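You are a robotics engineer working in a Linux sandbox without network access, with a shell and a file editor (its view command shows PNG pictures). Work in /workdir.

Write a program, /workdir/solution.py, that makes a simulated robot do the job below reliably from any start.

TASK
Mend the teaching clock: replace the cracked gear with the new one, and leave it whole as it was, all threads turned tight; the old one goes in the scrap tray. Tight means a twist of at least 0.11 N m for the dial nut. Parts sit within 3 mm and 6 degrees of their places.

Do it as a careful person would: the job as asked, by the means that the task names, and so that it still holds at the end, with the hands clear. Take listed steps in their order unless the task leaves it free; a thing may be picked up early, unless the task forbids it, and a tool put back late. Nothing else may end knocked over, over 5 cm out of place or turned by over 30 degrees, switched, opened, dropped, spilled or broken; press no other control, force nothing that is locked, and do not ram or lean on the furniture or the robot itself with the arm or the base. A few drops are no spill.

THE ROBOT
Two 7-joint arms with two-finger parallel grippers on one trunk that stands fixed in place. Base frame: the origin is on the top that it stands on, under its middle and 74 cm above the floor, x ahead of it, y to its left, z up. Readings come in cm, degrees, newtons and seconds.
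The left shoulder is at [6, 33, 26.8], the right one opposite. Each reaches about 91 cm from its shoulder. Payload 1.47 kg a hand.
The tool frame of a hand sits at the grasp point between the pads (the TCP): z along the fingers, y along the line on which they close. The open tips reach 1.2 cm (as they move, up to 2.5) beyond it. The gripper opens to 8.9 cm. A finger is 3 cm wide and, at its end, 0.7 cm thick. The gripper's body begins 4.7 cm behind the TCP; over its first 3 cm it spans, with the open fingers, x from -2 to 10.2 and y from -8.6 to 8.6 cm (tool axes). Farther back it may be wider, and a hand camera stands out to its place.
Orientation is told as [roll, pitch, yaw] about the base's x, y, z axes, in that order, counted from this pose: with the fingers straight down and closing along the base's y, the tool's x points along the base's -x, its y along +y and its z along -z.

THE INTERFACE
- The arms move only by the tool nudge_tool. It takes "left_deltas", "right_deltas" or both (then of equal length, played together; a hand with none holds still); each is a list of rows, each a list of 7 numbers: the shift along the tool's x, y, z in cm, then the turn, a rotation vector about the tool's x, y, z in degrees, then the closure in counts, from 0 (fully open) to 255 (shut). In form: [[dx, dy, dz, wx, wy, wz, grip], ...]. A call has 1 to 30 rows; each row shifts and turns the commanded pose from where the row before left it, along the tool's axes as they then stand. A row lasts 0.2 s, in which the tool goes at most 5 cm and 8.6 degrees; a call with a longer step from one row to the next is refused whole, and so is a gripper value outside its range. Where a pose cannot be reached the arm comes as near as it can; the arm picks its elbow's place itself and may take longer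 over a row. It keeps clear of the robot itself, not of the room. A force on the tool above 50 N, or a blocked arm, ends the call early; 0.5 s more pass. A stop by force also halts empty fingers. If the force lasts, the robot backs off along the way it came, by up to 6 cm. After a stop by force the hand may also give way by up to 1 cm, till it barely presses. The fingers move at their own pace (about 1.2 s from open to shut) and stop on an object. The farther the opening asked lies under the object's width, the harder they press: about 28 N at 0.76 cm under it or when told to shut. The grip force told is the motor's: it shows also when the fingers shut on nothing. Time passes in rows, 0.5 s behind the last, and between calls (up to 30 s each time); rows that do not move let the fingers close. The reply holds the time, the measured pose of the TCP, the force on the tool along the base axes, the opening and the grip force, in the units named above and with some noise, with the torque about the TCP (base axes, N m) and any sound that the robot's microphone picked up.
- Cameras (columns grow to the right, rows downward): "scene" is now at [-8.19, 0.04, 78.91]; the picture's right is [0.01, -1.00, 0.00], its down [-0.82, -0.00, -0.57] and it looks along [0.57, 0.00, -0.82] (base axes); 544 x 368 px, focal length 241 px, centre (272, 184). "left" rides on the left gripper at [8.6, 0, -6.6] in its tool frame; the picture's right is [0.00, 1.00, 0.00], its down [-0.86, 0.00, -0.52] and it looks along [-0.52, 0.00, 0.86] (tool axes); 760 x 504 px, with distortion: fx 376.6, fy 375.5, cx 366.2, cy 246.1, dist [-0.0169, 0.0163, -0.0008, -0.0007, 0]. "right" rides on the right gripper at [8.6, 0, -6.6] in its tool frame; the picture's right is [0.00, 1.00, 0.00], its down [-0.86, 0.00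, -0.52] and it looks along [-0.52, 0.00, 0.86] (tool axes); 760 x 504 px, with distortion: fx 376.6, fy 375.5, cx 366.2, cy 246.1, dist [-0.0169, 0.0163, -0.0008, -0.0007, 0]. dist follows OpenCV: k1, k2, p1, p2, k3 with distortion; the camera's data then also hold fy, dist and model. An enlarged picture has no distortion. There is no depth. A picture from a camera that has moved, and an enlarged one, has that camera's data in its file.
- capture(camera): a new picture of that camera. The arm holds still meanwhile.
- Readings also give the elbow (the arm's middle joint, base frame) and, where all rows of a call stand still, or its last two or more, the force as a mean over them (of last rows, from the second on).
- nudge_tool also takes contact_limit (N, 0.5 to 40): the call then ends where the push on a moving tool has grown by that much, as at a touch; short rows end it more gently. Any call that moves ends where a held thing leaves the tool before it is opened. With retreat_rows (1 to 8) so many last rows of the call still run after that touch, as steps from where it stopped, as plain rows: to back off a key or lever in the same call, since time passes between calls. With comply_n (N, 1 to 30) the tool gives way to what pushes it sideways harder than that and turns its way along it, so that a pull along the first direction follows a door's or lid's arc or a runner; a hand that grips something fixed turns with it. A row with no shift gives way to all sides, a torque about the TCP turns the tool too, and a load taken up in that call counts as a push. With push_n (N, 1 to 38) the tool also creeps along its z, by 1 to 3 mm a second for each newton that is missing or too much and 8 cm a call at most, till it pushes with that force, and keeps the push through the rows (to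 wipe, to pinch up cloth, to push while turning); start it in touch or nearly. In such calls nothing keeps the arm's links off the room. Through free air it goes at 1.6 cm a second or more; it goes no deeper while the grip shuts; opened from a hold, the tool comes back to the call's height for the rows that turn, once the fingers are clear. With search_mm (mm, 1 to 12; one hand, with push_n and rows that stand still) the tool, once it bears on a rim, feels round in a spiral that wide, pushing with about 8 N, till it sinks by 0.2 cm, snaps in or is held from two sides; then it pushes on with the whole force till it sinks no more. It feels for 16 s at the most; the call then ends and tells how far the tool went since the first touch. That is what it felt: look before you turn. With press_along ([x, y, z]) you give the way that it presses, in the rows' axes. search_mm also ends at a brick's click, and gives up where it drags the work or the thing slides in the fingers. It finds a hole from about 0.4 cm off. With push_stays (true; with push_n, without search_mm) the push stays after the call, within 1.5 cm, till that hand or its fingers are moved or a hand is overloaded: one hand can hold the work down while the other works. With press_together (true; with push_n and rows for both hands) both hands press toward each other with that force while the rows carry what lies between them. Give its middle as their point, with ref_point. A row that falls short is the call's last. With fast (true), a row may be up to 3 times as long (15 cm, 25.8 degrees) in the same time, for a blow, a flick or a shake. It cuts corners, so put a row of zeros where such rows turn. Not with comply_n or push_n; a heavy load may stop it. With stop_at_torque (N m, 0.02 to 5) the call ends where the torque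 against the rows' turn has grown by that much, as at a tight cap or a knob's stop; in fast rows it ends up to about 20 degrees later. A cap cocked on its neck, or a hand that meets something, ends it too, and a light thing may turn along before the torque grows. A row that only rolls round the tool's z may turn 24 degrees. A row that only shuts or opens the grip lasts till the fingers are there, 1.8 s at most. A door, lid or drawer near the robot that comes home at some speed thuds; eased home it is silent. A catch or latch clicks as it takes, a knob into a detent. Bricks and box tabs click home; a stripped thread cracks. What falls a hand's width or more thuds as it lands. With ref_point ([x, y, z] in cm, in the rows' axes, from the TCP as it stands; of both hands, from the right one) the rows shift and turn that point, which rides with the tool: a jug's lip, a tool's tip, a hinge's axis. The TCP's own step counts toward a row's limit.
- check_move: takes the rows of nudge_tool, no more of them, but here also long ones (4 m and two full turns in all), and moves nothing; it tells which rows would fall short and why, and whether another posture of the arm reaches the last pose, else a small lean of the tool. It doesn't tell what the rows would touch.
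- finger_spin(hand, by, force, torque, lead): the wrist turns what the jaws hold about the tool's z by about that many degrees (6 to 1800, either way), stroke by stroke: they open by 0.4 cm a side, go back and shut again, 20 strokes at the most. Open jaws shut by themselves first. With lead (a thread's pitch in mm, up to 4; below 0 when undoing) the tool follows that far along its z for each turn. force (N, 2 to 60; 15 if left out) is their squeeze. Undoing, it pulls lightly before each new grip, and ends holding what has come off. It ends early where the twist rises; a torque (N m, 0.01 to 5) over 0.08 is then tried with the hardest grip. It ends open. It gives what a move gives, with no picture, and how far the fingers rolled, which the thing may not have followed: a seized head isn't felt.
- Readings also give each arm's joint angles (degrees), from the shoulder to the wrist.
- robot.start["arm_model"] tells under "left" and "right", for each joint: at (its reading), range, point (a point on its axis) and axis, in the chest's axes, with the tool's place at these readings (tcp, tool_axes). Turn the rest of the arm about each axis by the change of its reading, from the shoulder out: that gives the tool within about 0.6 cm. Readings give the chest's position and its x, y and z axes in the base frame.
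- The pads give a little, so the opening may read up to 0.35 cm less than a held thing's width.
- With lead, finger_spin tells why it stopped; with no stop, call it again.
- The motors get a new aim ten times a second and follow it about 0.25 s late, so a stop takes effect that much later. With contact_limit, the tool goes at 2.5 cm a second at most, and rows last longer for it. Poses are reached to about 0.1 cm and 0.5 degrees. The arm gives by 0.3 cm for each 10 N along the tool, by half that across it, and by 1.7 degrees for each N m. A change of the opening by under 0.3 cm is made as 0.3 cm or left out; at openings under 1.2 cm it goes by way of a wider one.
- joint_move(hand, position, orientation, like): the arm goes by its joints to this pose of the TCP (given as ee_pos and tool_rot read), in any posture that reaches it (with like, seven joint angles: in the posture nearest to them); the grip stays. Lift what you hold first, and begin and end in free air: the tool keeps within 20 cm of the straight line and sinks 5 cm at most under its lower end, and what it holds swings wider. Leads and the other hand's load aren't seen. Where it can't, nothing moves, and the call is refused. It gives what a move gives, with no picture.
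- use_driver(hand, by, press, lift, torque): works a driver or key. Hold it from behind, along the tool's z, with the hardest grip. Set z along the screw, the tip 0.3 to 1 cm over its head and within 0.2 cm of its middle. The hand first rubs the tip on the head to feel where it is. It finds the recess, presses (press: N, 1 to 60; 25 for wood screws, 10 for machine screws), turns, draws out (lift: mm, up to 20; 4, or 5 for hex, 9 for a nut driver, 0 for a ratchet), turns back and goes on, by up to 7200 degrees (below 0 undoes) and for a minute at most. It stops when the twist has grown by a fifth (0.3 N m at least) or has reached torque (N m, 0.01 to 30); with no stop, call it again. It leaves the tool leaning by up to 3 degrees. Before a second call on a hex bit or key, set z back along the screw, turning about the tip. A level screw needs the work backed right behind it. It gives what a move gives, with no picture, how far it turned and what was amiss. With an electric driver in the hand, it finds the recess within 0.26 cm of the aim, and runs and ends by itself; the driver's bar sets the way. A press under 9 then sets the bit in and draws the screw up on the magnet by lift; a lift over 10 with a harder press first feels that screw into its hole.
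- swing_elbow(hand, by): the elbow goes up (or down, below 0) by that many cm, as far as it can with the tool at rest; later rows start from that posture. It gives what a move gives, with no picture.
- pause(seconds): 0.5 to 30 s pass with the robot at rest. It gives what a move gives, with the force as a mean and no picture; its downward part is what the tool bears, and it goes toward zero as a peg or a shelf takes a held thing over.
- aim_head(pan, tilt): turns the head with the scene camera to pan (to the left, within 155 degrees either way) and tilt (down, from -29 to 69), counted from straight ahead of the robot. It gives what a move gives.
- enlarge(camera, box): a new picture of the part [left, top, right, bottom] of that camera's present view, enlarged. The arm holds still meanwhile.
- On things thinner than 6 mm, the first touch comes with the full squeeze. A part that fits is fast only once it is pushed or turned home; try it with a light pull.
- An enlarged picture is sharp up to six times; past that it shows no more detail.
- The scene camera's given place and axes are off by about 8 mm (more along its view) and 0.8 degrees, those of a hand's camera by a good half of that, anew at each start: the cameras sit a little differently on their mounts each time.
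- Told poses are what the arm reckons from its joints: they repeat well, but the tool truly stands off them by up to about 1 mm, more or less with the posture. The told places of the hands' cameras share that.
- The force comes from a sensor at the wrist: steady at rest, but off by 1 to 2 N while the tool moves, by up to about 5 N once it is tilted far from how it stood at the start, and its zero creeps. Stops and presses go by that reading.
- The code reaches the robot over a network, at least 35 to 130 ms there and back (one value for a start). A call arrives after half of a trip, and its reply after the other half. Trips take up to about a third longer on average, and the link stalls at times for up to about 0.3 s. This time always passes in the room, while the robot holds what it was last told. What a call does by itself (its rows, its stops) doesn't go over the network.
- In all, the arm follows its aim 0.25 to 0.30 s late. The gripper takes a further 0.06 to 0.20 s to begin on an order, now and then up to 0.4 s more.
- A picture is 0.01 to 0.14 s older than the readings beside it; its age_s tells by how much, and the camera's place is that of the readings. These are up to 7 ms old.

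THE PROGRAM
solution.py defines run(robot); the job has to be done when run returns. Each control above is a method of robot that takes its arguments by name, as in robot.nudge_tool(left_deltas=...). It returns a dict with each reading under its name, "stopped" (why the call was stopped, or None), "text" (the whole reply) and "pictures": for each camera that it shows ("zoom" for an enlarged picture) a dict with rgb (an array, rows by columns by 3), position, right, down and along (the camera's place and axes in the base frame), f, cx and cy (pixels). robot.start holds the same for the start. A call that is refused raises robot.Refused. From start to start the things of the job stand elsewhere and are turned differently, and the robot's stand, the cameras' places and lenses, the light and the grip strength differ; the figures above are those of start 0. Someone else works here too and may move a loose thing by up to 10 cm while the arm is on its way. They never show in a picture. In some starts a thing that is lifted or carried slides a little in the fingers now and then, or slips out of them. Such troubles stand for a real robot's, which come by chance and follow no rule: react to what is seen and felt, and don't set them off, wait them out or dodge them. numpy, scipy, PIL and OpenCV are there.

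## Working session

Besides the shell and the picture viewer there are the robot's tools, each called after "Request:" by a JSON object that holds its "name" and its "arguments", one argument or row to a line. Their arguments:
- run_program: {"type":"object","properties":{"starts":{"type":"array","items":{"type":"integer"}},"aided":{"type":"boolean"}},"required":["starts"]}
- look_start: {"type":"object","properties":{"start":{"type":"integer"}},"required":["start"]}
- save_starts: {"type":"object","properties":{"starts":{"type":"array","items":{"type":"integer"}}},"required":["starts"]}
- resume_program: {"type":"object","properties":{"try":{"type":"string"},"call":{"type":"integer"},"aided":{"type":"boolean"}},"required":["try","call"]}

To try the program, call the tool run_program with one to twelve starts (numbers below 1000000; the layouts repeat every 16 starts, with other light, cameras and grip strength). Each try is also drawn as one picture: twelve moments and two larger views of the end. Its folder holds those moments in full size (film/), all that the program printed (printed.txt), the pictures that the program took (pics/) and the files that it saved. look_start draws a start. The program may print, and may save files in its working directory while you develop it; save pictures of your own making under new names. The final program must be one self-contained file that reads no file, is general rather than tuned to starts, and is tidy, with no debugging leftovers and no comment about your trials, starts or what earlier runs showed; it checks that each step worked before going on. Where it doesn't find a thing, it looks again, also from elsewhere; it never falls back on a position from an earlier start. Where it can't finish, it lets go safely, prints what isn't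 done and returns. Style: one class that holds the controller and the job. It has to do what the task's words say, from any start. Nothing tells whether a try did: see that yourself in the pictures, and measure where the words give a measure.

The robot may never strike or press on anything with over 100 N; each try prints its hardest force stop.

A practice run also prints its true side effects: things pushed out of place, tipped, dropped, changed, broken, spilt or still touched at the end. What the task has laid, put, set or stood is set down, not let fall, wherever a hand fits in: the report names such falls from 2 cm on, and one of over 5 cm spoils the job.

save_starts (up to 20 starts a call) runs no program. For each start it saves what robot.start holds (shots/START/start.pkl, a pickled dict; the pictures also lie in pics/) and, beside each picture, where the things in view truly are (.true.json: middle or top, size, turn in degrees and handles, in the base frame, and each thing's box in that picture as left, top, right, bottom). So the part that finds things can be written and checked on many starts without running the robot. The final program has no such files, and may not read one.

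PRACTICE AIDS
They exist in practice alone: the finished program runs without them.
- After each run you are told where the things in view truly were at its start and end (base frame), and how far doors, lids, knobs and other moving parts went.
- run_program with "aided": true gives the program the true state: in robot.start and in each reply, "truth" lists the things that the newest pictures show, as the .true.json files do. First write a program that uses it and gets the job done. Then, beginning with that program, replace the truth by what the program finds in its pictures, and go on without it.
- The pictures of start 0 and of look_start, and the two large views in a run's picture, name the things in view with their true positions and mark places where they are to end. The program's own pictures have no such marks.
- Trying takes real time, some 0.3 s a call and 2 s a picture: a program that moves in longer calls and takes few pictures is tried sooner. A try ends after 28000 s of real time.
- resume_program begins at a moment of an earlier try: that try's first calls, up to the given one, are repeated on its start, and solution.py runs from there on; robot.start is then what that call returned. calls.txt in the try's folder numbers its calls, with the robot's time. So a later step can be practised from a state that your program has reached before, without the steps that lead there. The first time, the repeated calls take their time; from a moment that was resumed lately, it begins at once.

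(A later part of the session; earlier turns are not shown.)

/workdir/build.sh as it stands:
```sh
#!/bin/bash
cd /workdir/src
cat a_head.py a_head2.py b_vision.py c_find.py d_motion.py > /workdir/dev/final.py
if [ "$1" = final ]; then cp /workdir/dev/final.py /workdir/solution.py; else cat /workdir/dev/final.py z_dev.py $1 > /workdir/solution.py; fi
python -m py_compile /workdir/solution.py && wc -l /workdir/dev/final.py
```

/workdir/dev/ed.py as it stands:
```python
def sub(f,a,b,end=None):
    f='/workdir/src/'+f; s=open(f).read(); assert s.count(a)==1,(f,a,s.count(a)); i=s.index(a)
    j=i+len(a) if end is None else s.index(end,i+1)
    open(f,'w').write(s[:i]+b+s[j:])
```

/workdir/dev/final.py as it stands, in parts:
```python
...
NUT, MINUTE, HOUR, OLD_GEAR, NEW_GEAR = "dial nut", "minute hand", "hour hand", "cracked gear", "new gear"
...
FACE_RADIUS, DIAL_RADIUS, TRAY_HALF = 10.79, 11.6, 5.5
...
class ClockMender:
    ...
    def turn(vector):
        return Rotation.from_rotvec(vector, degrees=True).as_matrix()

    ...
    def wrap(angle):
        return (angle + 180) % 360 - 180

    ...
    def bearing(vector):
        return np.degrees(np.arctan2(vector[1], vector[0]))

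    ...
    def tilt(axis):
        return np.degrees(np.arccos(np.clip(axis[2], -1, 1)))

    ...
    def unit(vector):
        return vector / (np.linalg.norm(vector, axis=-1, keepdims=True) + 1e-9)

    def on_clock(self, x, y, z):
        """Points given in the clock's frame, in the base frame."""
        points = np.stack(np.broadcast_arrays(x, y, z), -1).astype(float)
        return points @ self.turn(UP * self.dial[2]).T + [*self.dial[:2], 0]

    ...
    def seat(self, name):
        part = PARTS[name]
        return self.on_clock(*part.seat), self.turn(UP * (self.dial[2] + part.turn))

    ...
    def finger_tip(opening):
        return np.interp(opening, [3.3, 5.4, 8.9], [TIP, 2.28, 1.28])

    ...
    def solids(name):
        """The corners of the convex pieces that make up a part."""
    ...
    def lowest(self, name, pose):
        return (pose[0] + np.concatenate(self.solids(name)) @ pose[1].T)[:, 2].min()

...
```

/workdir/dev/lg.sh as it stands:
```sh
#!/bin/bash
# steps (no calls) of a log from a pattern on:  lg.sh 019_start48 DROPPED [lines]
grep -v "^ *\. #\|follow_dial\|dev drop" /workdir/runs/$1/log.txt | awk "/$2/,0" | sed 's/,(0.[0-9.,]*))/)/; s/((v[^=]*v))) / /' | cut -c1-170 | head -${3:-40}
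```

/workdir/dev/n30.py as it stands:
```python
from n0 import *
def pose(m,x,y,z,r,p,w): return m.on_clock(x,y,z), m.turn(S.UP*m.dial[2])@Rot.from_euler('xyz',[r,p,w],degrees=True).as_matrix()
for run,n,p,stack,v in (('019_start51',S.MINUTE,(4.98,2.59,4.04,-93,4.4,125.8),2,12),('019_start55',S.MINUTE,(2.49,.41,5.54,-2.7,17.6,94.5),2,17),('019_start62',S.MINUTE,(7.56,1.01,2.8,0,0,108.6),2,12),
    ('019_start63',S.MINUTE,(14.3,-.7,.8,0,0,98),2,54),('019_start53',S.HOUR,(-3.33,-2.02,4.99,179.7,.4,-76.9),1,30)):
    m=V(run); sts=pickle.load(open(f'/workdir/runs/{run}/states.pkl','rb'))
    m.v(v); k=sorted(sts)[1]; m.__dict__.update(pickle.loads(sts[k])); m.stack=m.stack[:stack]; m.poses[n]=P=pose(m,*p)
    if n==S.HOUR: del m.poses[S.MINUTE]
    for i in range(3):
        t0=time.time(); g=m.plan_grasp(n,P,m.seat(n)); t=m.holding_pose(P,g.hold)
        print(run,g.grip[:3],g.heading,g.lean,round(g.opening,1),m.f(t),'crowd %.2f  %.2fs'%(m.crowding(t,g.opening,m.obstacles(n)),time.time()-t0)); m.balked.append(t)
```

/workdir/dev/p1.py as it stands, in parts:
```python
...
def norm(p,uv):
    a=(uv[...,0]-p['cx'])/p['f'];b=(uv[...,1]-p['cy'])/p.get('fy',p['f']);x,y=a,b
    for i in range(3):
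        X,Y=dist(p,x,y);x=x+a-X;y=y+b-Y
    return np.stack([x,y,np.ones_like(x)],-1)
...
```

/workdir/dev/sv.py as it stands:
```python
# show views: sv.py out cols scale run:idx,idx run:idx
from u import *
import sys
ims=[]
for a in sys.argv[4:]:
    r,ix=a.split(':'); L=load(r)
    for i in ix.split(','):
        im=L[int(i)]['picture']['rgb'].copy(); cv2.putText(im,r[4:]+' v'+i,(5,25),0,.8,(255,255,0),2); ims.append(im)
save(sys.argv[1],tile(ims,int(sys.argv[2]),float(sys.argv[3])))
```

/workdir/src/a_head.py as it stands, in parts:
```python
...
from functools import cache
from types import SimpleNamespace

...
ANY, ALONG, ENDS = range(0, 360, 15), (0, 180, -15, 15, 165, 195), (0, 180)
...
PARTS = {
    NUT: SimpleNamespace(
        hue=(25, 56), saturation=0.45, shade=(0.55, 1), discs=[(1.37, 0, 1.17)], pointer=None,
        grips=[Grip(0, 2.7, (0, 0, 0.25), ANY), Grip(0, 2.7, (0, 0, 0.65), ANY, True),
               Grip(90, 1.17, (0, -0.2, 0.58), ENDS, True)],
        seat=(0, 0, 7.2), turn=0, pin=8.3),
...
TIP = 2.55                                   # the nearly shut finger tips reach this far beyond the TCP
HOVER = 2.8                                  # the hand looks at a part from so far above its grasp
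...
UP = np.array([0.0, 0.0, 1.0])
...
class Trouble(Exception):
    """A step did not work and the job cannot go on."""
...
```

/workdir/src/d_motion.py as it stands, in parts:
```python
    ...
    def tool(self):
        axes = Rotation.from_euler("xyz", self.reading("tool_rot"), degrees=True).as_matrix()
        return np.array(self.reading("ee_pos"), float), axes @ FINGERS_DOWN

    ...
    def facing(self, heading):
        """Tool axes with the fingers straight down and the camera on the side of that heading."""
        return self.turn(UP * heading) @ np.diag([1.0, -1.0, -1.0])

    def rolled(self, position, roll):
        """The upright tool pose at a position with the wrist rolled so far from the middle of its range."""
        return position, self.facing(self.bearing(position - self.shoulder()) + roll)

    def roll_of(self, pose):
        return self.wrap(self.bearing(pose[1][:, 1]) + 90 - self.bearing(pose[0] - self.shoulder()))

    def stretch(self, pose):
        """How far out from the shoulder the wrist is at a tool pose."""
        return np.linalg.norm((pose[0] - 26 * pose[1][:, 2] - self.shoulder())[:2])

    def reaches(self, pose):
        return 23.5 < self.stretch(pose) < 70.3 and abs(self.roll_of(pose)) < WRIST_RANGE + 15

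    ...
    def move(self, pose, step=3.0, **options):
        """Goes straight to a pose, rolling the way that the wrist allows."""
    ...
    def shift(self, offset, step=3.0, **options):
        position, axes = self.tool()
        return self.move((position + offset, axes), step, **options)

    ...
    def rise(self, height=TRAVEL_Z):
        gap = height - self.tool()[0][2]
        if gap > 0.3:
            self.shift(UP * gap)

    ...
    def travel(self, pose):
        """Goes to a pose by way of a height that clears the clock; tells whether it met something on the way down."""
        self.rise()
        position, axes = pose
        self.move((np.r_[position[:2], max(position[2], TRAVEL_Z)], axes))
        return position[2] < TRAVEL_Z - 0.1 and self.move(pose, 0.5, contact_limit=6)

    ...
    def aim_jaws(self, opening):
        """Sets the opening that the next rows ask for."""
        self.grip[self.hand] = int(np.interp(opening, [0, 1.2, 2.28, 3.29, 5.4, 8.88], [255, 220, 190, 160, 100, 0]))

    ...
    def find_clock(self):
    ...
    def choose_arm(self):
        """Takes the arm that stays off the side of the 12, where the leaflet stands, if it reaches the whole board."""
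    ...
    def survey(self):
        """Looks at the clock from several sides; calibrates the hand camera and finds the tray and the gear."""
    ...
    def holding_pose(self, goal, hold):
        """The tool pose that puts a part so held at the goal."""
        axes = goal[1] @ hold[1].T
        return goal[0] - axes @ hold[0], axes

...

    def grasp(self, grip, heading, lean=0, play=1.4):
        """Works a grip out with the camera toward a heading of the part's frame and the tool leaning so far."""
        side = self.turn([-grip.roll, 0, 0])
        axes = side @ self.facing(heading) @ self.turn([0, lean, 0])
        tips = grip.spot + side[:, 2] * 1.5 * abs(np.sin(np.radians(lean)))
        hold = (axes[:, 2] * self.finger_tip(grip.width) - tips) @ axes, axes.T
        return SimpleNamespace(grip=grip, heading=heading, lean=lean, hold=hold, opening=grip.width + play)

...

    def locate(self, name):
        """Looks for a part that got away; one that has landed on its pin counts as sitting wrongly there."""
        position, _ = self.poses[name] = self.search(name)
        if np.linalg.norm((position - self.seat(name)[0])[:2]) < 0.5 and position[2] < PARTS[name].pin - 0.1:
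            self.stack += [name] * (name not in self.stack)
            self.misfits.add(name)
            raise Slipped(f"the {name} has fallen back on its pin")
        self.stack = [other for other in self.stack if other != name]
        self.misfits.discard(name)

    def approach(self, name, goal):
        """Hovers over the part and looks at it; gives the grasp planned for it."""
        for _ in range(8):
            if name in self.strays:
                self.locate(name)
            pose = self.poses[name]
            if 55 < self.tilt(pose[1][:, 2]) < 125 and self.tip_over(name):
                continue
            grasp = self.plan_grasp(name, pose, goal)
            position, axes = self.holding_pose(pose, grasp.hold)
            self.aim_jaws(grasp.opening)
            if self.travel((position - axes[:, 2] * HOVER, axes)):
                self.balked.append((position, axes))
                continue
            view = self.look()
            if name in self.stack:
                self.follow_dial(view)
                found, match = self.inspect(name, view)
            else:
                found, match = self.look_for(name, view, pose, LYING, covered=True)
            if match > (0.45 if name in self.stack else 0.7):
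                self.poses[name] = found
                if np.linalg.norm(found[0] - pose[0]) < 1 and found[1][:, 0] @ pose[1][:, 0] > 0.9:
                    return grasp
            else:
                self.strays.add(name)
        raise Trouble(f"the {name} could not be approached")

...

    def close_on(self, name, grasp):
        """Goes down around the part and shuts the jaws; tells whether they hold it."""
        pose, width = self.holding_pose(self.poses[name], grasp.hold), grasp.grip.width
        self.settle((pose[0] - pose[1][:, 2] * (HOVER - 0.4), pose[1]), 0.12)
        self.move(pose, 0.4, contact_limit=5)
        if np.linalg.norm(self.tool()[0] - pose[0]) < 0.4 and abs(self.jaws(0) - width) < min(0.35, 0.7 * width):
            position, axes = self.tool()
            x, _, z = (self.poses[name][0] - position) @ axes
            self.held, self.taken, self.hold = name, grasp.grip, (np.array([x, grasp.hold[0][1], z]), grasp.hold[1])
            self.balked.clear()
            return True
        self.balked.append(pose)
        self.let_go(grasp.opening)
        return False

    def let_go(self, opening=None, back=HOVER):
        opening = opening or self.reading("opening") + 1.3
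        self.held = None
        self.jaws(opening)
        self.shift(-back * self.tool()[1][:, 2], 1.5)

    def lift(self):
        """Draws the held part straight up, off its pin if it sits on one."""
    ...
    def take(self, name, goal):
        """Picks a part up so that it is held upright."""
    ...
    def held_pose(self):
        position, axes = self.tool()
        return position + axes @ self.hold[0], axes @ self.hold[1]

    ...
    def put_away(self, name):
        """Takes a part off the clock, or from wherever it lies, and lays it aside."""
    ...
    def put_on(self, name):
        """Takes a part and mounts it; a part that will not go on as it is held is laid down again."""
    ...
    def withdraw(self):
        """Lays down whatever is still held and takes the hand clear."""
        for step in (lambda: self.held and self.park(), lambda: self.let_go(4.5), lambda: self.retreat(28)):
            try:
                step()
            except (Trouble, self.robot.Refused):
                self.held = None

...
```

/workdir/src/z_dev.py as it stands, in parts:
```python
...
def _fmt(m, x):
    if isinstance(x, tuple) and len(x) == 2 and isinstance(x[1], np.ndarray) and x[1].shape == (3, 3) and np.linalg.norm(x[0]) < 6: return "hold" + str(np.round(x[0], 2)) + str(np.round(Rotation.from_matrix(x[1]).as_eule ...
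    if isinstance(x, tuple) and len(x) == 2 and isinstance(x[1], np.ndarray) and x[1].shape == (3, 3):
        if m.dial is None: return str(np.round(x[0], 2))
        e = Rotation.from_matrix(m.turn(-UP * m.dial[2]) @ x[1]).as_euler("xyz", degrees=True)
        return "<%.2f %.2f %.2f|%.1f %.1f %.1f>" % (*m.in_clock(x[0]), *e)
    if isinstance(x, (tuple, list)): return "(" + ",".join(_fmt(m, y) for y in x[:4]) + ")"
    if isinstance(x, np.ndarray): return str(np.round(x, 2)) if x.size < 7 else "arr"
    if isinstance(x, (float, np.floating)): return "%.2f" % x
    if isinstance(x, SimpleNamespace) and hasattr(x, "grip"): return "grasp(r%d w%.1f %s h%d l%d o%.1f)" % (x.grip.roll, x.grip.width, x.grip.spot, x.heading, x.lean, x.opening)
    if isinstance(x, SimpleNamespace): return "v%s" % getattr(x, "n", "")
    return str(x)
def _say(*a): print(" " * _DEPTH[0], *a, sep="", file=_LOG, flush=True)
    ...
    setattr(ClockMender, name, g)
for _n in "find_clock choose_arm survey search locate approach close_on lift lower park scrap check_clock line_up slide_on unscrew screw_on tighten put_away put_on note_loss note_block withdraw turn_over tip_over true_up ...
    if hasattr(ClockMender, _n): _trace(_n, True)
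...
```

```bash
cd /workdir; for d in runs/021_*; do echo "$d: $(grep -c DROPPED $d/log.txt) drops, $(grep -c 'slipped out' $d/log.txt) nat, $(grep -c '= close_on False' $d/log.txt) balk, $(grep -c 'fallen back' $d/log.txt) pin, tip $(grep -c '> .*tip_over' $d/log.txt) flip $(grep -c '> .*turn_over' $d/log.txt)"; grep "= search\|= close_on False\|= tip_over" $d/log.txt | sed 's/^ *= //' | tr '\n' ';' | cut -c1-400; echo; done; awk '/DROPPED minute/,0' runs/021_start66/log.txt | grep -v follow_dial | sed 's/ q[rl][-0-9,]*//; s/,(0.[0-9.,]*))/)/' | cut -c1-190 | awk '/any_pose/{f=1} f' | head -50
```

```text
runs/021_start64: 2 drops, 2 nat, 0 balk, 0 pin, tip 0 flip 1
search <-22.79 -7.06 0.80|0.0 0.0 -1.0>;search <7.45 -0.26 3.99|-176.1 4.3 89.4>;search <16.81 0.96 1.95|-177.6 4.0 108.6>;search <17.04 0.33 1.95|-176.8 4.0 111.2>;

runs/021_start65: 1 drops, 0 nat, 0 balk, 0 pin, tip 0 flip 0
search <16.10 1.37 0.80|0.0 0.0 87.6>;

runs/021_start66: 1 drops, 0 nat, 8 balk, 0 pin, tip 0 flip 0
search <12.49 -2.47 0.90|-9.9 0.5 93.1>;close_on False;close_on False;close_on False;close_on False;close_on False;close_on False;close_on False;close_on False;

runs/021_start67: 3 drops, 0 nat, 0 balk, 0 pin, tip 0 flip 0
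search <-6.43 1.56 2.80|0.0 0.0 55.0>;search <5.91 2.08 2.80|0.0 0.0 71.6>;search <15.93 0.44 0.80|0.0 0.0 91.1>;

runs/021_start68: 5 drops, 0 nat, 0 balk, 3 pin, tip 0 flip 1
search <-8.17 -1.97 2.80|0.0 0.0 -2.9>;search <8.92 -0.08 3.94|-177.9 4.6 100.9>;search <8.82 0.02 3.93|-179.8 4.7 100.3>;search <8.75 0.17 4.00|-177.5 4.7 100.2>;search <0.06 -0.04 3.84|0.3 0.2 2.7>;

runs/021_start69: 3 drops, 0 nat, 2 balk, 0 pin, tip 0 flip 2
search <-10.21 -8.43 2.03|-177.7 -4.2 132.7>;search <-13.12 -7.81 2.04|177.1 -6.2 124.2>;search <-11.83 -6.89 2.02|177.3 4.5 96.1>;close_on False;close_on False;

runs/021_start70: 4 drops, 0 nat, 0 balk, 0 pin, tip 0 flip 1
search <8.48 3.68 2.80|0.0 0.0 147.6>;search <9.28 3.20 2.80|0.0 0.0 146.4>;search <15.09 -0.75 1.99|177.6 4.0 123.2>;search <-17.59 -7.34 1.63|3.6 -13.4 23.9>;

runs/021_start71: 4 drops, 2 nat, 0 balk, 3 pin, tip 0 flip 1
search <9.48 0.70 4.02|-175.9 6.7 97.6>;search <0.03 0.04 3.87|0.4 -0.0 0.9>;search <3.97 2.48 2.80|0.0 0.0 -23.4>;search <16.56 0.76 0.80|0.0 0.0 91.7>;search <16.58 0.25 0.80|0.0 0.0 89.9>;

runs/021_start72: 3 drops, 0 nat, 0 balk, 0 pin, tip 0 flip 1
search <9.11 0.56 3.94|179.4 4.2 113.8>;search <12.74 -1.06 0.80|0.0 0.0 88.3>;search <16.09 0.34 0.80|0.0 0.0 87.3>;

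runs/021_start74: 0 drops, 0 nat, 0 balk, 0 pin, tip 0 flip 0

runs/021_start76: 4 drops, 0 nat, 0 balk, 3 pin, tip 0 flip 0
search <0.06 0.08 7.93|42.2 34.4 86.2>;search <-5.44 -5.77 2.80|0.0 0.0 91.5>;search <-7.43 -7.20 2.80|0.0 0.0 90.5>;search <-12.44 -10.34 0.80|0.0 0.0 -128.3>;

runs/021_start78: 1 drops, 0 nat, 0 balk, 3 pin, tip 0 flip 0
search <0.09 -0.17 7.21|-6.1 8.2 87.0>;

    = any_pose(minute hand,((v12,v13,v),(v14,v15,v),(v16,v17,v))) (<12.49 -2.47 0.90|-9.9 0.5 93.1>,0.89)
   = search <12.49 -2.47 0.90|-9.9 0.5 93.1>
  . #100 t=159.9 n12  <11.47 -2.34 13.26|-178.0 -9.7 -12.2> roll -22 F[-0.4, -0.2, -0.1] Mz 0.01 op 3.60  
  . #101 t=163.3 n14 cont=6 <11.42 -2.67 6.65|-178.1 -9.7 -11.8> roll -21 F[-0.3, -0.2, 0.0] Mz 0.02 op 3.60  
  = look_for(minute hand,v18,<12.49 -2.47 0.90|-9.9 0.5 93.1>) (<12.48 -2.54 0.91|-8.3 1.3 93.8>,0.89)
 = approach grasp(r0 w2.2 (0, 0, 0.56) h255 l0 o3.6)
 > t=163 #102 close_on(minute hand,grasp(r0 w2.2 (0, 0, 0.56) h255 l0 o3.6))
  . #103 t=164.4 n1  <11.70 -2.44 6.31|-178.7 -8.4 -11.2> roll -21 F[-0.5, 0.0, 0.2] Mz 0.02 op 3.60  
  . #104 t=166.1 n6 cont=5 <11.88 -2.45 5.26|-179.2 -8.2 -11.2> roll -21 F[-0.7, 0.1, 0.9] Mz 0.01 op 3.60 STOP the force on the tool changed by as mu 
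  . #105 t=166.9 n1  <11.88 -2.47 5.27|-179.1 -8.2 -11.2> roll -21 F[-0.4, 0.3, 0.6] Mz 0.02 op 3.60  
  . #106 t=167.9 n2  <11.41 -2.39 8.03|-179.1 -8.3 -11.2> roll -21 F[-0.1, -0.2, 0.1] Mz 0.01 op 3.60  
 = close_on False
 > t=168 #106 approach(minute hand,<16.10 1.92 0.80|0.0 0.0 90.0>)
  . #107 t=169.1 n2  <11.45 -2.37 13.23|-179.1 -8.3 -11.1> roll -21 F[-0.5, 0.0, 0.2] Mz 0.01 op 3.60  
  . #108 t=169.9 n1  <11.62 -2.51 13.20|-179.1 -8.2 -11.2> roll -21 F[-0.5, -0.4, 0.0] Mz 0.02 op 3.60  
  . #109 t=173.1 n13 cont=6 <11.70 -2.43 6.73|-179.1 -8.2 -11.2> roll -21 F[-0.3, -0.6, -0.3] Mz 0.03 op 3.60  
  = look_for(minute hand,v19,<12.48 -2.54 0.91|-8.3 1.3 93.8>) (<12.49 -2.54 0.90|-6.9 1.7 94.0>,0.88)
 = approach grasp(r0 w2.2 (0, 0, 0.56) h255 l0 o3.6)
 > t=173 #110 close_on(minute hand,grasp(r0 w2.2 (0, 0, 0.56) h255 l0 o3.6))
  . #111 t=174.1 n1  <11.81 -2.47 6.40|-179.9 -7.4 -11.1> roll -21 F[-0.3, -0.4, 0.0] Mz 0.02 op 3.60  
  . #112 t=175.8 n7 cont=5 <11.97 -2.39 5.22|-179.9 -7.3 -11.1> roll -21 F[-0.8, 0.0, 0.6] Mz 0.01 op 3.60 STOP the force on the tool changed by as mu 
  . #113 t=176.6 n1  <11.97 -2.42 5.22|-179.9 -7.4 -11.1> roll -21 F[-0.3, 0.0, 0.3] Mz 0.01 op 3.60  
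  . #114 t=177.7 n2  <11.63 -2.35 7.99|-179.9 -7.4 -11.0> roll -21 F[-0.3, -0.1, 0.0] Mz 0.02 op 3.60  
 = close_on False
 > t=178 #114 approach(minute hand,<16.10 1.92 0.80|0.0 0.0 90.0>)
  . #115 t=178.9 n2  <11.66 -2.32 13.21|-179.9 -7.5 -11.1> roll -21 F[-0.1, -0.1, 0.0] Mz 0.02 op 3.60  
  . #116 t=179.7 n1  <11.77 -2.48 13.18|-179.7 -6.9 -10.6> roll -20 F[-0.4, -0.2, -0.5] Mz 0.01 op 3.60  
  . #117 t=182.9 n13 cont=6 <11.69 -2.49 6.76|-179.9 -7.3 -11.0> roll -21 F[-0.7, -0.2, -0.3] Mz 0.02 op 3.60  
  = look_for(minute hand,v20,<12.49 -2.54 0.90|-6.9 1.7 94.0>) (<12.46 -2.52 0.91|-6.0 1.3 93.8>,0.89)
 = approach grasp(r0 w2.2 (0, 0, 0.56) h255 l0 o3.6)
 > t=183 #118 close_on(minute hand,grasp(r0 w2.2 (0, 0, 0.56) h255 l0 o3.6))
  . #119 t=183.9 n1  <11.94 -2.50 6.42|-179.5 -5.9 -11.2> roll -21 F[-0.2, -1.2, -0.2] Mz 0.02 op 3.60  
  . #120 t=185.6 n7 cont=5 <12.10 -2.44 5.20|-179.5 -5.8 -11.2> roll -21 F[-0.7, -0.1, 0.7] Mz 0.00 op 3.60 STOP the force on the tool changed by as mu 
  . #121 t=186.4 n1  <12.05 -2.39 5.21|-179.4 -5.9 -11.1> roll -21 F[0.2, -0.1, 0.4] Mz 0.01 op 3.60  
  . #122 t=187.4 n2  <11.72 -2.27 8.02|-179.7 -6.3 -11.1> roll -21 F[-0.2, -0.5, -0.1] Mz 0.02 op 3.60  
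 = close_on False
 > t=187 #122 approach(minute hand,<16.10 1.92 0.80|0.0 0.0 90.0>)
  . #123 t=188.6 n2  <11.73 -2.30 13.15|-179.6 -6.3 -11.1> roll -21 F[-0.2, -0.1, -0.4] Mz 0.01 op 3.60  
  . #124 t=189.4 n1  <11.83 -2.50 13.22|-179.9 -5.6 -11.1> roll -21 F[-0.3, 0.0, -0.2] Mz 0.02 op 3.60  
  . #125 t=192.7 n13 cont=6 <11.88 -2.46 6.81|-179.8 -6.1 -11.1> roll -21 F[-0.2, -0.2, -0.1] Mz 0.01 op 3.60  
  = look_for(minute hand,v21,<12.46 -2.52 0.91|-6.0 1.3 93.8>) (<12.49 -2.55 0.92|-5.1 1.2 93.7>,0.90)
 = approach grasp(r0 w2.2 (0, 0, 0.56) h255 l0 o3.6)
 > t=193 #126 close_on(minute hand,grasp(r0 w2.2 (0, 0, 0.56) h255 l0 o3.6))
  . #127 t=194.8 n8 cont=5 <12.09 -2.55 5.20|-179.8 -6.1 -11.1> roll -21 F[-0.2, -0.3, 0.4] Mz 0.02 op 3.60 STOP the force on the tool changed by as mu 
  . #128 t=195.6 n1  <12.09 -2.54 5.21|-179.8 -6.1 -11.1> roll -21 F[-0.3, -0.4, 0.5] Mz 0.02 op 3.60  
  . #129 t=196.7 n2  <11.77 -2.49 8.02|180.0 -5.6 -11.1> roll -21 F[-0.4, -0.4, 0.1] Mz 0.01 op 3.60  
 = close_on False
 > t=197 #129 approach(minute hand,<16.10 1.92 0.80|0.0 0.0 90.0>)
  . #130 t=197.9 n2  <11.82 -2.39 13.24|-179.8 -5.9 -11.1> roll -21 F[-0.1, 0.0, 0.1] Mz 0.01 op 3.12  
  . #131 t=201.7 n16  <12.58 -4.22 13.10|175.0 -17.3 110.5> roll 101 F[-0.3, -0.2, -0.2] Mz -0.03 op 3.12  
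```

```bash
cd /workdir; dev/lg.sh 021_start66 DROPPED 80 | grep "approach grasp\|look_for"; dev/lg.sh 021_start69 "search <-11.83" 30; dev/lg.sh 021_start68 "search <8.92" 40; cd dev; export OMP_NUM_THREADS=1; python sv.py a.png 3 0.7 021_start66:13,15,17,18,22,23
```

```text
  = look_for(minute hand,v18,<12.49 -2.47 0.90|-9.9 0.5 93.1>) (<12.48 -2.54 0.91|-8.3 1.3 93.8>,0.89)
 = approach grasp(r0 w2.2 (0, 0, 0.56) h255 l0 o3.6)
  = look_for(minute hand,v19,<12.48 -2.54 0.91|-8.3 1.3 93.8>) (<12.49 -2.54 0.90|-6.9 1.7 94.0>,0.88)
 = approach grasp(r0 w2.2 (0, 0, 0.56) h255 l0 o3.6)
  = look_for(minute hand,v20,<12.49 -2.54 0.90|-6.9 1.7 94.0>) (<12.46 -2.52 0.91|-6.0 1.3 93.8>,0.89)
 = approach grasp(r0 w2.2 (0, 0, 0.56) h255 l0 o3.6)
  = look_for(minute hand,v21,<12.46 -2.52 0.91|-6.0 1.3 93.8>) (<12.49 -2.55 0.92|-5.1 1.2 93.7>,0.90)
 = approach grasp(r0 w2.2 (0, 0, 0.56) h255 l0 o3.6)
  = look_for(minute hand,v22,<12.49 -2.55 0.92|-5.1 1.2 93.7>) (<12.46 -2.48 0.92|-4.6 2.4 92.8>,0.87)
 = approach grasp(r0 w2.2 (0, 0, 0.25) h15 l20 o3.1)
  = look_for(minute hand,v23,<12.46 -2.48 0.92|-4.6 2.4 92.8>) (<12.44 -2.30 0.89|-4.3 -1.1 93.1>,0.90)
 = approach grasp(r0 w0.6 (5.8, 0, 0.12) h0 l-6 o1.5)
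  = look_for(minute hand,v24,<12.44 -2.30 0.89|-4.3 -1.1 93.1>) (<12.43 -2.35 0.88|-4.9 -2.7 93.3>,0.88)
 = approach grasp(r0 w0.6 (4.4, 0, 0.12) h0 l-6 o1.5)
  = look_for(minute hand,v25,<12.43 -2.35 0.88|-4.9 -2.7 93.3>) (<12.46 -2.52 0.89|-2.7 0.7 93.3>,0.87)
 = approach grasp(r0 w2.2 (0, 0, 0.56) h285 l-6 o3.6)
   = search <-11.83 -6.89 2.02|177.3 4.5 96.1>
  = look_for(minute hand,v60,<-11.83 -6.89 2.02|177.3 4.5 96.1>) (<-11.85 -6.96 2.00|178.8 4.4 96.2>,0.91)
 = approach grasp(r180 w2.2 (0, 0, 0.8) h165 l-20 o3.1)
 > t=382 #249 close_on(minute hand,grasp(r180 w2.2 (0, 0, 0.8) h165 l-20 o3.1))
 = close_on False
 > t=389 #254 approach(minute hand,<0.00 0.00 5.98|0.0 0.0 90.0>)
  = look_for(minute hand,v61,<-11.85 -6.96 2.00|178.8 4.4 96.2>) (<-11.47 -6.79 1.99|-179.4 4.4 110.4>,0.94)
 = approach grasp(r180 w2.2 (0, 0, 0.8) h195 l-12 o3.1)
 > t=395 #258 close_on(minute hand,grasp(r180 w2.2 (0, 0, 0.8) h195 l-12 o3.1))
 = close_on False
 > t=400 #262 approach(minute hand,<0.00 0.00 5.98|0.0 0.0 90.0>)
  = look_for(minute hand,v62,<-11.47 -6.79 1.99|-179.4 4.4 110.4>) (<-11.47 -6.71 1.98|-179.7 4.1 110.4>,0.81)
 = approach grasp(r180 w0.6 (5.8, 0, 0.48) h180 l6 o1.5)
 > t=406 #266 close_on(minute hand,grasp(r180 w0.6 (5.8, 0, 0.48) h180 l6 o1.5))
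 = close_on True
 > t=410 #269 lift()
 > t=413 #271 park()
  = free_place(minute hand,()) <-19.20 -9.64 0.80|0.0 0.0 90.0>
  = check_hold() (v63,True) hold [5.85 0.06 2.8 ] [  0.3 174.5  -3. ] at <-19.27 -9.58 11.07|-178.1 0.5 100.1>
  > t=414 #274 lower(<-19.20 -9.64 1.87|180.0 0.0 100.0>)
   = look_for(minute hand,v65,<-19.13 -9.68 1.87|180.0 0.0 100.0>) (<-19.11 -9.62 1.88|179.7 3.6 100.3>,0.87)
  = lower True
 > t=423 #281 approach(minute hand,<0.00 0.00 5.98|0.0 0.0 90.0>)
  = look_for(minute hand,v66,<-19.11 -9.62 1.88|179.7 3.6 100.3>) (<-19.13 -9.59 1.91|179.2 3.8 100.2>,0.87)
 = approach grasp(r180 w2.2 (0, 0, 0.8) h180 l0 o3.6)
 > t=430 #285 close_on(minute hand,grasp(r180 w2.2 (0, 0, 0.8) h180 l0 o3.6))
 = close_on True
 > t=434 #287 lift()
 > t=436 #289 turn_over()
  > t=436 #289 offer()
   = search <8.92 -0.08 3.94|-177.9 4.6 100.9>
  = look_for(minute hand,v26,<8.92 -0.08 3.94|-177.9 4.6 100.9>) (<8.93 -0.03 3.93|-177.7 4.8 101.0>,0.86)
 = approach grasp(r180 w0.6 (4.4, 0, 0.48) h180 l0 o2.0)
 > t=200 #122 close_on(minute hand,grasp(r180 w0.6 (4.4, 0, 0.48) h180 l0 o2.0))
 = close_on True
 > t=204 #124 lift()
  DROPPED minute hand
> t=208 #126 note_loss()
> t=209 #127 put_away(minute hand)
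 = free_place(minute hand) <16.18 0.78 0.80|0.0 0.0 90.0>
 > t=209 #127 approach(minute hand,<16.18 0.78 0.80|0.0 0.0 90.0>)
  > t=209 #127 locate(minute hand)
   > t=209 #127 search(minute hand)
    = any_pose(minute hand, (<8.82 0.02 3.93|-179.8 4.7 100.3>,0.90)
   = search <8.82 0.02 3.93|-179.8 4.7 100.3>
  = look_for(minute hand,v34,<8.82 0.02 3.93|-179.8 4.7 100.3>) (<8.81 0.06 3.91|-179.3 4.8 100.4>,0.88)
 = approach grasp(r180 w0.6 (5.8, 0, 0.48) h180 l0 o2.0)
 > t=229 #141 close_on(minute hand,grasp(r180 w0.6 (5.8, 0, 0.48) h180 l0 o2.0))
 = close_on True
 > t=234 #144 lift()
  DROPPED minute hand
> t=237 #146 note_loss()
> t=238 #147 put_away(minute hand)
 = free_place(minute hand) <16.18 0.78 0.80|0.0 0.0 90.0>
 > t=238 #147 approach(minute hand,<16.18 0.78 0.80|0.0 0.0 90.0>)
  > t=238 #147 locate(minute hand)
   > t=238 #147 search(minute hand)
    = any_pose(minute hand, (<8.75 0.17 4.00|-177.5 4.7 100.2>,0.89)
   = search <8.75 0.17 4.00|-177.5 4.7 100.2>
  = look_for(minute hand,v42,<8.75 0.17 4.00|-177.5 4.7 100.2>) (<8.75 0.16 3.99|-176.7 5.0 100.4>,0.90)
 = approach grasp(r180 w0.6 (5.8, 0, 0.48) h180 l0 o2.0)
 > t=258 #161 close_on(minute hand,grasp(r180 w0.6 (5.8, 0, 0.48) h180 l0 o2.0))
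 = close_on True
 > t=262 #164 lift()
 > t=265 #166 park()
  = free_place(minute hand,()) <16.18 0.78 0.80|0.0 0.0 90.0>
  = check_hold() (v43,True) hold [5.89 0.05 2.02] [  -0.2 -179.5   -3.4] at <16.16 0.94 11.10|177.8 0.1 90.4>
  > t=266 #169 lower(<16.18 0.78 1.87|180.0 0.0 90.0>)
   = look_for(minute hand,v45,<16.26 0.85 1.87|180.0 0.0 90.0>) (<16.25 1.01 1.89|179.3 4.0 90.0>,0.89)
  = lower True
```

View /workdir/pics/a.png

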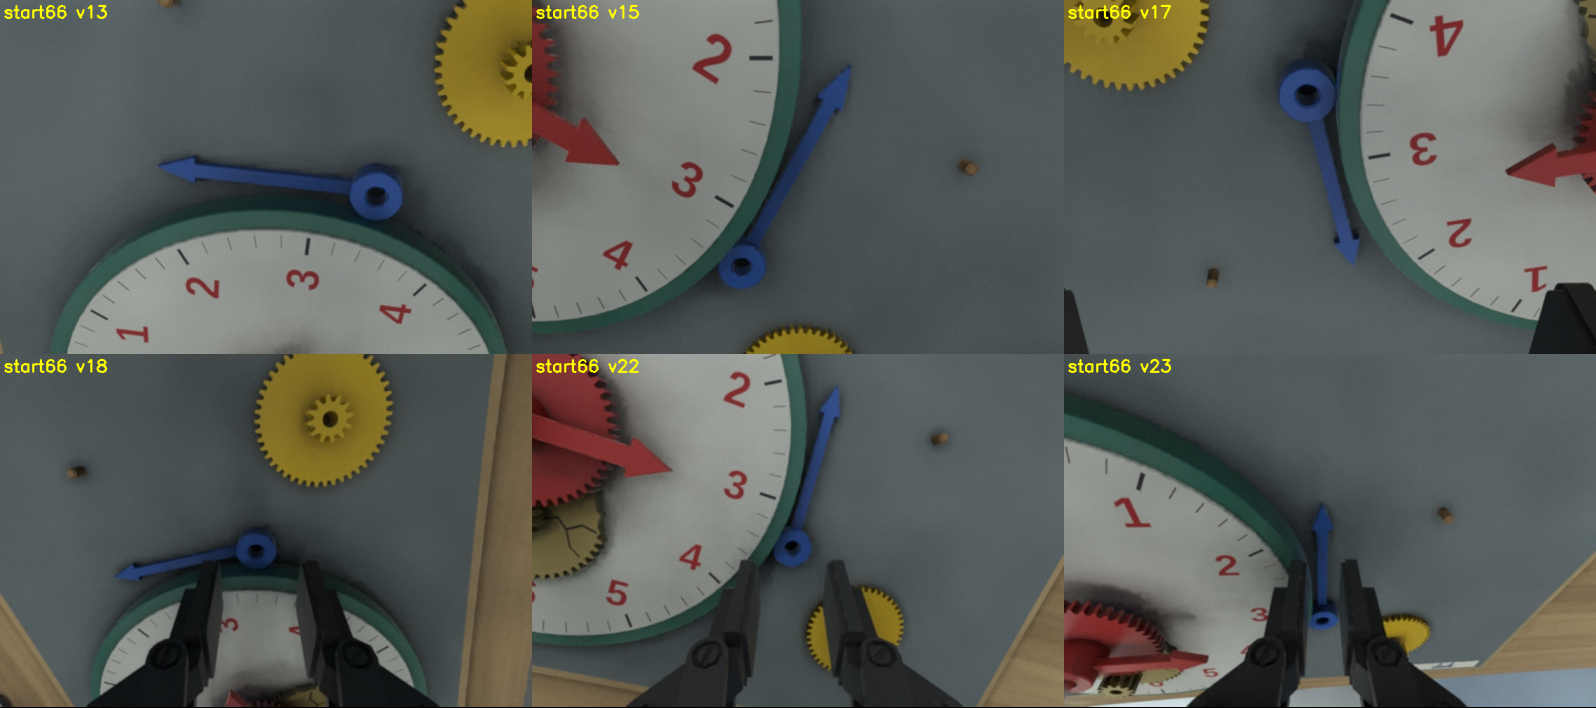

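```bash
cd /workdir/src; cat > /tmp/e4.py <<'E'
from ed import sub
f='d_motion.py'
sub(f,'''    def grasp(self, grip, heading''','''    def grasp(self, grip, heading, lean=0, aside=0, play=1.4):
        """Works a grip out: the camera toward a heading of the part's frame, the tool leaning and set off so far."""
        side = self.turn([-grip.roll, 0, 0])
        axes = side @ self.facing(heading) @ self.turn([0, lean, 0])
        tips = grip.spot + side[:, 2] * 1.5 * abs(np.sin(np.radians(lean))) + axes[:, 0] * aside
        hold = (axes[:, 2] * self.finger_tip(grip.width) - tips) @ axes, axes.T
        cost = 42 * grip.makeshift + abs(lean) + 8 * abs(aside) + 16 * (1.4 - play)
        if grip.headings is ALONG:
            backward = heading > 90
            cost += 8 * (heading % 180 > 0) + (20 * (not backward) if grip.roll else 4 * backward)
        return SimpleNamespace(grip=grip, hold=hold, opening=grip.width + play, cost=cost)

    def grasps(self, name, pose):
        """The ways to take a part that lies like this."""
        roll = self.bearing(pose[1][2, :0:-1])
        for grip in PARTS[name].grips[:1 if name in self.stack else None]:
            if abs(self.wrap(grip.roll - roll)) < 55:
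                stances = [(lean, 0) for lean in (0, -6, 6, -12, 12, -20, 20)]
                if grip.makeshift:
                    stances[3:] = (0, -0.9), (0, 0.9)
                for heading, stance, play in product(grip.headings, stances, (1.4, 0.9)):
                    yield self.grasp(grip, heading, *stance, play)

    def plan_grasp(self, name, pose, goal):
        """The grasp that is clear and within reach here and, if it can be, at the goal; None if all are cramped."""
        obstacles, choices = self.obstacles(name), []
        for grasp in self.grasps(name, pose):
            here = self.holding_pose(pose, grasp.hold)
            if not self.reaches(here) or self.tilt(-here[1][:, 2]) > 55:
                continue
            hover = here[0] - here[1][:, 2] * HOVER, here[1]
            crowding = max(self.crowding(at, grasp.opening, obstacles) for at in (here, hover))
            balks = sum(np.linalg.norm(at - here[0]) < 0.7 and abs(axes[:, 1] @ here[1][:, 1]) > 0.95
                        for at, axes in self.balked)
            cramp = 80 * crowding + 300 * max(crowding - 0.2, 0) + 70 * balks
            cost = (cramp + grasp.cost + 6 * max(self.stretch(here) - self.span, 0)
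                    + abs(self.roll_of(here) - self.roll_of(self.tool())) / 100)
            if grasp.grip is PARTS[name].grips[0]:
                there = self.holding_pose(goal, grasp.hold)
                cost += min(20 * self.crowding(there, grasp.opening, obstacles) + 40 * (not self.reaches(there)), 40)
            choices.append((cost, cramp, grasp))
        if not choices:
            raise Trouble(f"the {name} lies out of reach")
        _, cramp, grasp = min(choices, key=lambda choice: choice[0])
        return grasp if cramp < 60 or name in self.stack else None

''',end='    def locate(')
sub(f,'''            grasp = self.plan_grasp(name, pose, goal)
''','''            grasp = self.plan_grasp(name, pose, goal)
            if grasp is None:
                self.drag_clear(name)
                continue
''')
sub(f,'''    def close_on(self''','''    def drag_clear(self, name):
        """Sets the shut finger tips on a part that lies too close to something and draws it into the open."""
        (position, axes), obstacles = self.poses[name], self.obstacles(name)
        walls = obstacles[obstacles[:, 3] > self.lowest(name, (position, axes)) + 0.3]
        hub = position + self.solids(name)[len(PARTS[name].discs) - 1] @ axes.T
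        top = np.r_[hub.mean(0)[:2], hub[:, 2].max()]
        choices = []
        for angle, heading in product(range(0, 360, 15), (90, -90)):
            way = self.turn(UP * angle)[:, 0]
            room = [(np.linalg.norm(walls[:, :2] - (top + way * far)[:2], axis=1) - walls[:, 2]).min() for far in (1, 2, 3)]
            pose = top + way * 0.6 + UP * TIP, self.facing(angle + heading)
            choices.append((10 * self.crowding(pose, 0, obstacles) + 20 * (not self.reaches(pose)) - sum(room), pose, way))
        _, (position, axes), way = min(choices, key=lambda choice: choice[0])
        self.aim_jaws(0)
        if not self.travel((position + UP * 0.8, axes)):
            self.shift(-UP * 1.2, 0.12, contact_limit=2)
            self.shift(way * 3, 0.25, push_n=4)
        self.rise()
        self.strays.add(name)
        self.balked.clear()

    def close_on(self''')
sub('a_head.py','from types import','from itertools import product\nfrom types import')
sub('z_dev.py','''"grasp(r%d w%.1f %s h%d l%d o%.1f)" % (x.grip.roll, x.grip.width, x.grip.spot, x.heading, x.lean, x.opening)''','''"grasp(r%d w%.1f %s c%.0f o%.1f %s)" % (x.grip.roll, x.grip.width, x.grip.spot, x.cost, x.opening, _fmt(m, x.hold))''')
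sub('z_dev.py','tip_over true_up','tip_over drag_clear true_up')
E
PYTHONPATH=../dev python /tmp/e4.py; cd ..; ./build.sh; cd dev; sed -i "s/print(run,g.grip\[:3\],g.heading,g.lean,/print(run,g.grip[:3],g.cost,/; s/t0=time.time(); g=m.plan_grasp(n,P,m.seat(n)); t=/t0=time.time(); g=m.plan_grasp(n,P,m.seat(n))\n        if g is None: print(run,None); break\n        t=/; s/('019_start63'/('021_start66',S.MINUTE,(12.49,-2.5,.85,-3,0,93),2,12),('021_start66',S.MINUTE,(12.49,-2.5,1.9,180,4,93),2,12),('021_start69',S.MINUTE,(-11.85,-6.96,2,179,4,96),2,12),('019_start63'/" n30.py; OMP_NUM_THREADS=1 python n30.py; awk '/search <-11.83/,0' ../runs/021_start69/log.txt | head -22 | cut -c1-170
```

```text
1494 /workdir/dev/final.py
019_start51 (-90, 0.32, (4.4, 0.35, 0.28)) 42.0 1.7 <2.00 6.05 5.88|-177 -4.4 -54> crowd 0.00  0.03s
019_start51 (-90, 0.32, (5.8, 0.35, 0.28)) 42.0 1.7 <1.18 7.19 5.77|-177 -4.4 -54> crowd 0.00  0.03s
019_start51 (-90, 0.32, (5.8, 0.35, 0.28)) 49.2 1.7 <0.65 7.91 5.70|-177 -4.4 -54> crowd 0.00  0.03s
019_start55 (0, 0.6, (3, 0, 0.12)) 42.0 2.0 <2.08 4.05 7.18|177 17.6 94> crowd 0.00  0.23s
019_start55 (0, 0.6, (4.4, 0, 0.12)) 42.0 2.0 <1.97 5.39 6.75|177 17.6 94> crowd 0.00  0.21s
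019_start55 (0, 2.2, (0, 0, 0.56)) 42.0 3.6 <2.27 1.33 8.50|-164 7.0 171> crowd 0.00  0.22s
019_start62 (0, 0.6, (3, 0, 0.12)) 42.0 2.0 <6.60 3.85 5.47|180 0.0 -71> crowd 0.00  0.17s
019_start62 (0, 0.6, (4.4, 0, 0.12)) 42.0 2.0 <6.16 5.18 5.47|180 0.0 -71> crowd 0.00  0.16s
019_start62 (0, 0.6, (5.8, 0, 0.12)) 42.0 2.0 <5.71 6.51 5.47|180 0.0 -71> crowd 0.00  0.17s
021_start66 (0, 2.2, (0, 0, 0.56)) 49.2 3.6 <13.21 -2.70 4.00|-179 -2.9 -12> crowd 0.00  0.21s
021_start66 None
021_start66 None
021_start69 None
019_start63 (0, 2.2, (0, 0, 0.56)) 42.0 3.6 <14.30 -0.70 3.91|180 0.0 -22> crowd 0.00  0.17s
019_start63 (0, 2.2, (0, 0, 0.56)) 42.0 3.6 <14.30 -0.70 3.91|180 0.0 8> crowd 0.00  0.17s
019_start63 (0, 0.6, (5.8, 0, 0.12)) 48.0 2.0 <13.46 5.31 3.61|180 -6.0 -82> crowd 0.00  0.17s
019_start53 (180, 6.8, (0, 0, 1.05)) 28.0 8.2 <-3.30 -1.38 6.22|-180 19.7 88> crowd 0.02  0.05s
019_start53 (180, 6.8, (0, 0, 1.05)) 0.0 8.2 <-3.32 -2.02 5.82|-180 -0.4 103> crowd 0.26  0.05s
019_start53 (180, 1.6, (5.2, 0, 1.6)) 49.2 3.0 <-1.94 -7.97 5.90|-180 -0.4 103> crowd 0.00  0.05s
   = search <-11.83 -6.89 2.02|177.3 4.5 96.1>
  . #247 t=378.5 n4  <-12.36 -8.31 13.26|-175.8 16.1 -97.3> roll -95 F[0.5, -0.2, 0.2] Mz 0.04 op 3.12 qr-34,-5,30,140,27,44,68  
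  . #248 t=381.8 n13 cont=6 <-12.29 -8.42 6.89|-176.3 16.3 -97.5> roll -95 F[0.2, -0.4, -0.1] Mz 0.01 op 3.12 qr-32,6,30,142,26,32,67  
  = look_for(minute hand,v60,<-11.83 -6.89 2.02|177.3 4.5 96.1>,(0.60,0.60,0.04,2)) (<-11.85 -6.96 2.00|178.8 4.4 96.2>,0.91)
 = approach grasp(r180 w2.2 (0, 0, 0.8) h165 l-20 o3.1)
 > t=382 #249 close_on(minute hand,grasp(r180 w2.2 (0, 0, 0.8) h165 l-20 o3.1))
  . #250 t=382.7 n1  <-12.30 -8.29 6.48|-177.4 16.1 -98.3> roll -95 F[0.2, -0.1, -0.3] Mz 0.00 op 3.12 qr-32,7,30,142,24,32,69  
  . #251 t=385.0 n7 cont=5 <-11.98 -7.73 4.52|-177.8 16.3 -98.3> roll -96 F[-0.5, -0.1, 1.1] Mz 0.02 op 3.12 qr-34,11,32,141,22,29,71 STOP the force on the tool changed b
  . #252 t=386.4 n1  <-11.98 -7.73 4.52|-177.8 16.3 -98.3> roll -96 F[0.2, -0.3, 0.1] Mz 0.01 op 0.00 qr-34,11,32,141,22,29,71  
  . #253 t=387.8 n1  <-11.99 -7.73 4.51|-177.8 16.3 -98.3> roll -96 F[0.2, -0.1, 0.2] Mz 0.01 op 3.08 qr-34,11,32,141,22,29,71  
  . #254 t=388.9 n2  <-12.21 -8.54 7.24|-177.7 16.2 -98.3> roll -95 F[0.3, -0.2, 0.0] Mz 0.01 op 3.08 qr-36,6,32,141,24,34,69  
 = close_on False
 > t=389 #254 approach(minute hand,<0.00 0.00 5.98|0.0 0.0 90.0>)
  . #255 t=389.9 n2  <-12.29 -8.48 13.07|-177.8 16.2 -98.4> roll -95 F[0.3, 0.0, -0.3] Mz 0.01 op 3.08 qr-36,-3,32,138,26,46,70  
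  . #256 t=391.6 n5  <-11.47 -7.63 13.20|179.7 7.3 -68.5> roll -66 F[0.4, -0.1, -0.1] Mz 0.01 op 3.08 qr-32,2,34,132,7,51,58  
  . #257 t=394.8 n13 cont=6 <-11.69 -7.64 6.85|-179.9 7.7 -68.6> roll -66 F[0.3, -0.1, 0.2] Mz 0.00 op 3.08 qr-31,10,32,136,2,39,61  
  = look_for(minute hand,v61,<-11.85 -6.96 2.00|178.8 4.4 96.2>,(0.60,0.60,0.04,2)) (<-11.47 -6.79 1.99|-179.4 4.4 110.4>,0.94)
 = approach grasp(r180 w2.2 (0, 0, 0.8) h195 l-12 o3.1)
 > t=395 #258 close_on(minute hand,grasp(r180 w2.2 (0, 0, 0.8) h195 l-12 o3.1))
  . #259 t=396.1 n2  <-10.96 -7.29 6.34|178.0 7.7 -55.0> roll -53 F[0.4, -0.1, 0.4] Mz 0.00 op 3.08 qr-29,14,32,131,-4,44,54  
  . #260 t=397.8 n6 cont=5 <-11.01 -7.16 5.32|178.6 7.9 -55.1> roll -53 F[0.8, -0.2, 1.0] Mz -0.01 op 3.12 qr-29,15,31,132,-4,41,54 STOP the force on the tool changed by 
  . #261 t=398.6 n1  <-11.06 -7.24 5.31|178.5 7.9 -55.1> roll -53 F[0.4, 0.1, 0.1] Mz -0.01 op 3.08 qr-29,15,31,132,-4,41,54  
```

```bash
cd /workdir/src; cat > /tmp/e5.py <<'E'
from ed import sub
f='d_motion.py'
sub(f,'''                stances = [(lean, 0) for lean in (0, -6, 6, -12, 12, -20, 20)]
''','''                stances = [(lean, 0) for lean in (0, -6, 6, -12, 12, -20, 20)[:5 if name in (NUT, MINUTE) else 7]]
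''')
E
PYTHONPATH=../dev python /tmp/e5.py; cat > ../dev/xplace.py <<'E'
# dev: put parts down in awkward ways, to exercise the recovery
def dev_main(robot):
    m = ClockMender(robot); m.find_clock(); m.choose_arm(); m.survey()
    m.find_clock = m.choose_arm = m.survey = lambda: None
    D = {0: (46.6, -6), 1: (49.4, -5.8), 2: (51.1, -21.6), 6: (42.2, -10.2), 7: (49.1, -20), 10: (50.2, -23.8), 5: (58.8, -21.3), 8: (44.9, 2.2), 3: (40.2, 2.2)}
    lay = min(D, key=lambda k: np.hypot(*(m.dial[:2] - D[k])))
    todo = {0: "nut-side-flip", 1: "minute-side", 2: "minute-rim-drag", 6: "nut-rim minute-rim", 7: "nut-side-flip minute-side", 10: "nut-rim-drag", 5: "minute-side-wrong", 8: "nut-side-flip", 3: "minute-side-wrong"}[lay].split()
    _say("VARIANT ", todo)
    def on_side(name):
        g = m.approach(name, m.poses[name]); pose = m.poses[name]
        grip = PARTS[name].grips[0] if name == NUT else PARTS[name].grips[2]._replace(spot=(0, 0, 0.5))
        hs = range(0, 360, 15) if name == NUT else (90, 270)
        best = min((m.grasp(grip, h, 8, 0.7) for h in hs), key=lambda g: abs(m.roll_of(m.holding_pose(pose, g.hold))))
        here = m.holding_pose(pose, best.hold); m.travel((here[0] - here[1][:, 2] * 2.8, here[1]))
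        assert m.close_on(name, best); m.lift()
        spot = m.on_clock(17, 0, 0) if lay == 3 else m.on_clock(-6, -19, 0) if name == NUT else m.on_clock(-14, -20, 0)
        if lay in (0, 1, 8): spot = m.on_clock(-18, -9, 0) if name == MINUTE else m.on_clock(-17, -6, 0)
        if lay == 3: spot = m.on_clock(-20, -8, 0)
        up = m.rolled(spot + UP * 13, 0); m.travel(up)
        axes = up[1] @ m.turn([0, 68, 0]); axes = axes if axes[2, 0] > 0 else up[1] @ m.turn([0, -68, 0])
        m.move((spot + UP * 12 - axes[:, 2] * 2.5, axes)); m.move((spot + UP * 4.2 - axes[:, 2] * 2.5, axes)); m.shift(-UP * 3, 0.2, contact_limit=3)
        _say("SIDE ", _fmt(m, m.held_pose())); pose = m.held_pose(); m.let_go(back=5); m.shift(UP * 8); m.move(m.rolled(m.tool()[0] + UP * 3, 0))
        m.poses[name] = pose; m.strays.add(name); return pose
    def at_rim(name):
        m.take(name, m.seat(name)); r = DIAL_RADIUS + PARTS[name].discs[0][0] + 0.1
        goal = (m.on_clock(-r * .8, -r * .6, 2.75), m.held_pose()[1]) if name == NUT else (m.on_clock(r, -1.5, 2.75), m.seat(name)[1])
        m.travel(m.holding_pose(goal, m.hold)); m.let_go(); m.poses[name] = goal; m.strays.add(name)
    m.put_away(NUT)
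    for name, key in ((NUT, "nut"), (MINUTE, "minute")):
        for t in todo:
            if not t.startswith(key): continue
            if name == MINUTE: m.put_away(MINUTE)
            if "side" in t:
                was = on_side(name)
                if "flip" in t or "wrong" in t:
                    m.locate(name); p, a = m.poses[name]
                    if a[:, 2] @ was[1][:, 2] > 0: p, a = p + a[:, 2] * 1.1, a @ m.turn([0, 180, 0])
                    m.poses[MINUTE if name == MINUTE else "x"] = m.poses[name]; m.poses.pop("x", None)
                    way = m.unit(-a[:, 2] * [1, 1, 0]); start = p + a[:, 2] * 0.55 - way * 2.25 + UP * (0.6 * PARTS[name].discs[0][0] + TIP)
                    pose = min(((start, m.facing(m.bearing(way) + h)) for h in (90, -90)), key=lambda q: abs(m.roll_of(q)))
                    m.aim_jaws(0); m.travel(pose); m.shift(way * 2.4, 0.2, contact_limit=4); m.shift(-way * 0.5); m.rise(); m.strays.add(name); _say("FLIPPED")
            else:
                at_rim(name)
                if "drag" in t: m.locate(name); m.drag_clear(name)
            m.put_away(name)
    if not any("flip" in t for t in todo): m.withdraw(); return
    m.put_on(NUT); print("misfits", m.misfits, m.twist); m.withdraw()
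E
cd ..; ./build.sh /workdir/dev/xplace.py
```

```text
1494 /workdir/dev/final.py
```

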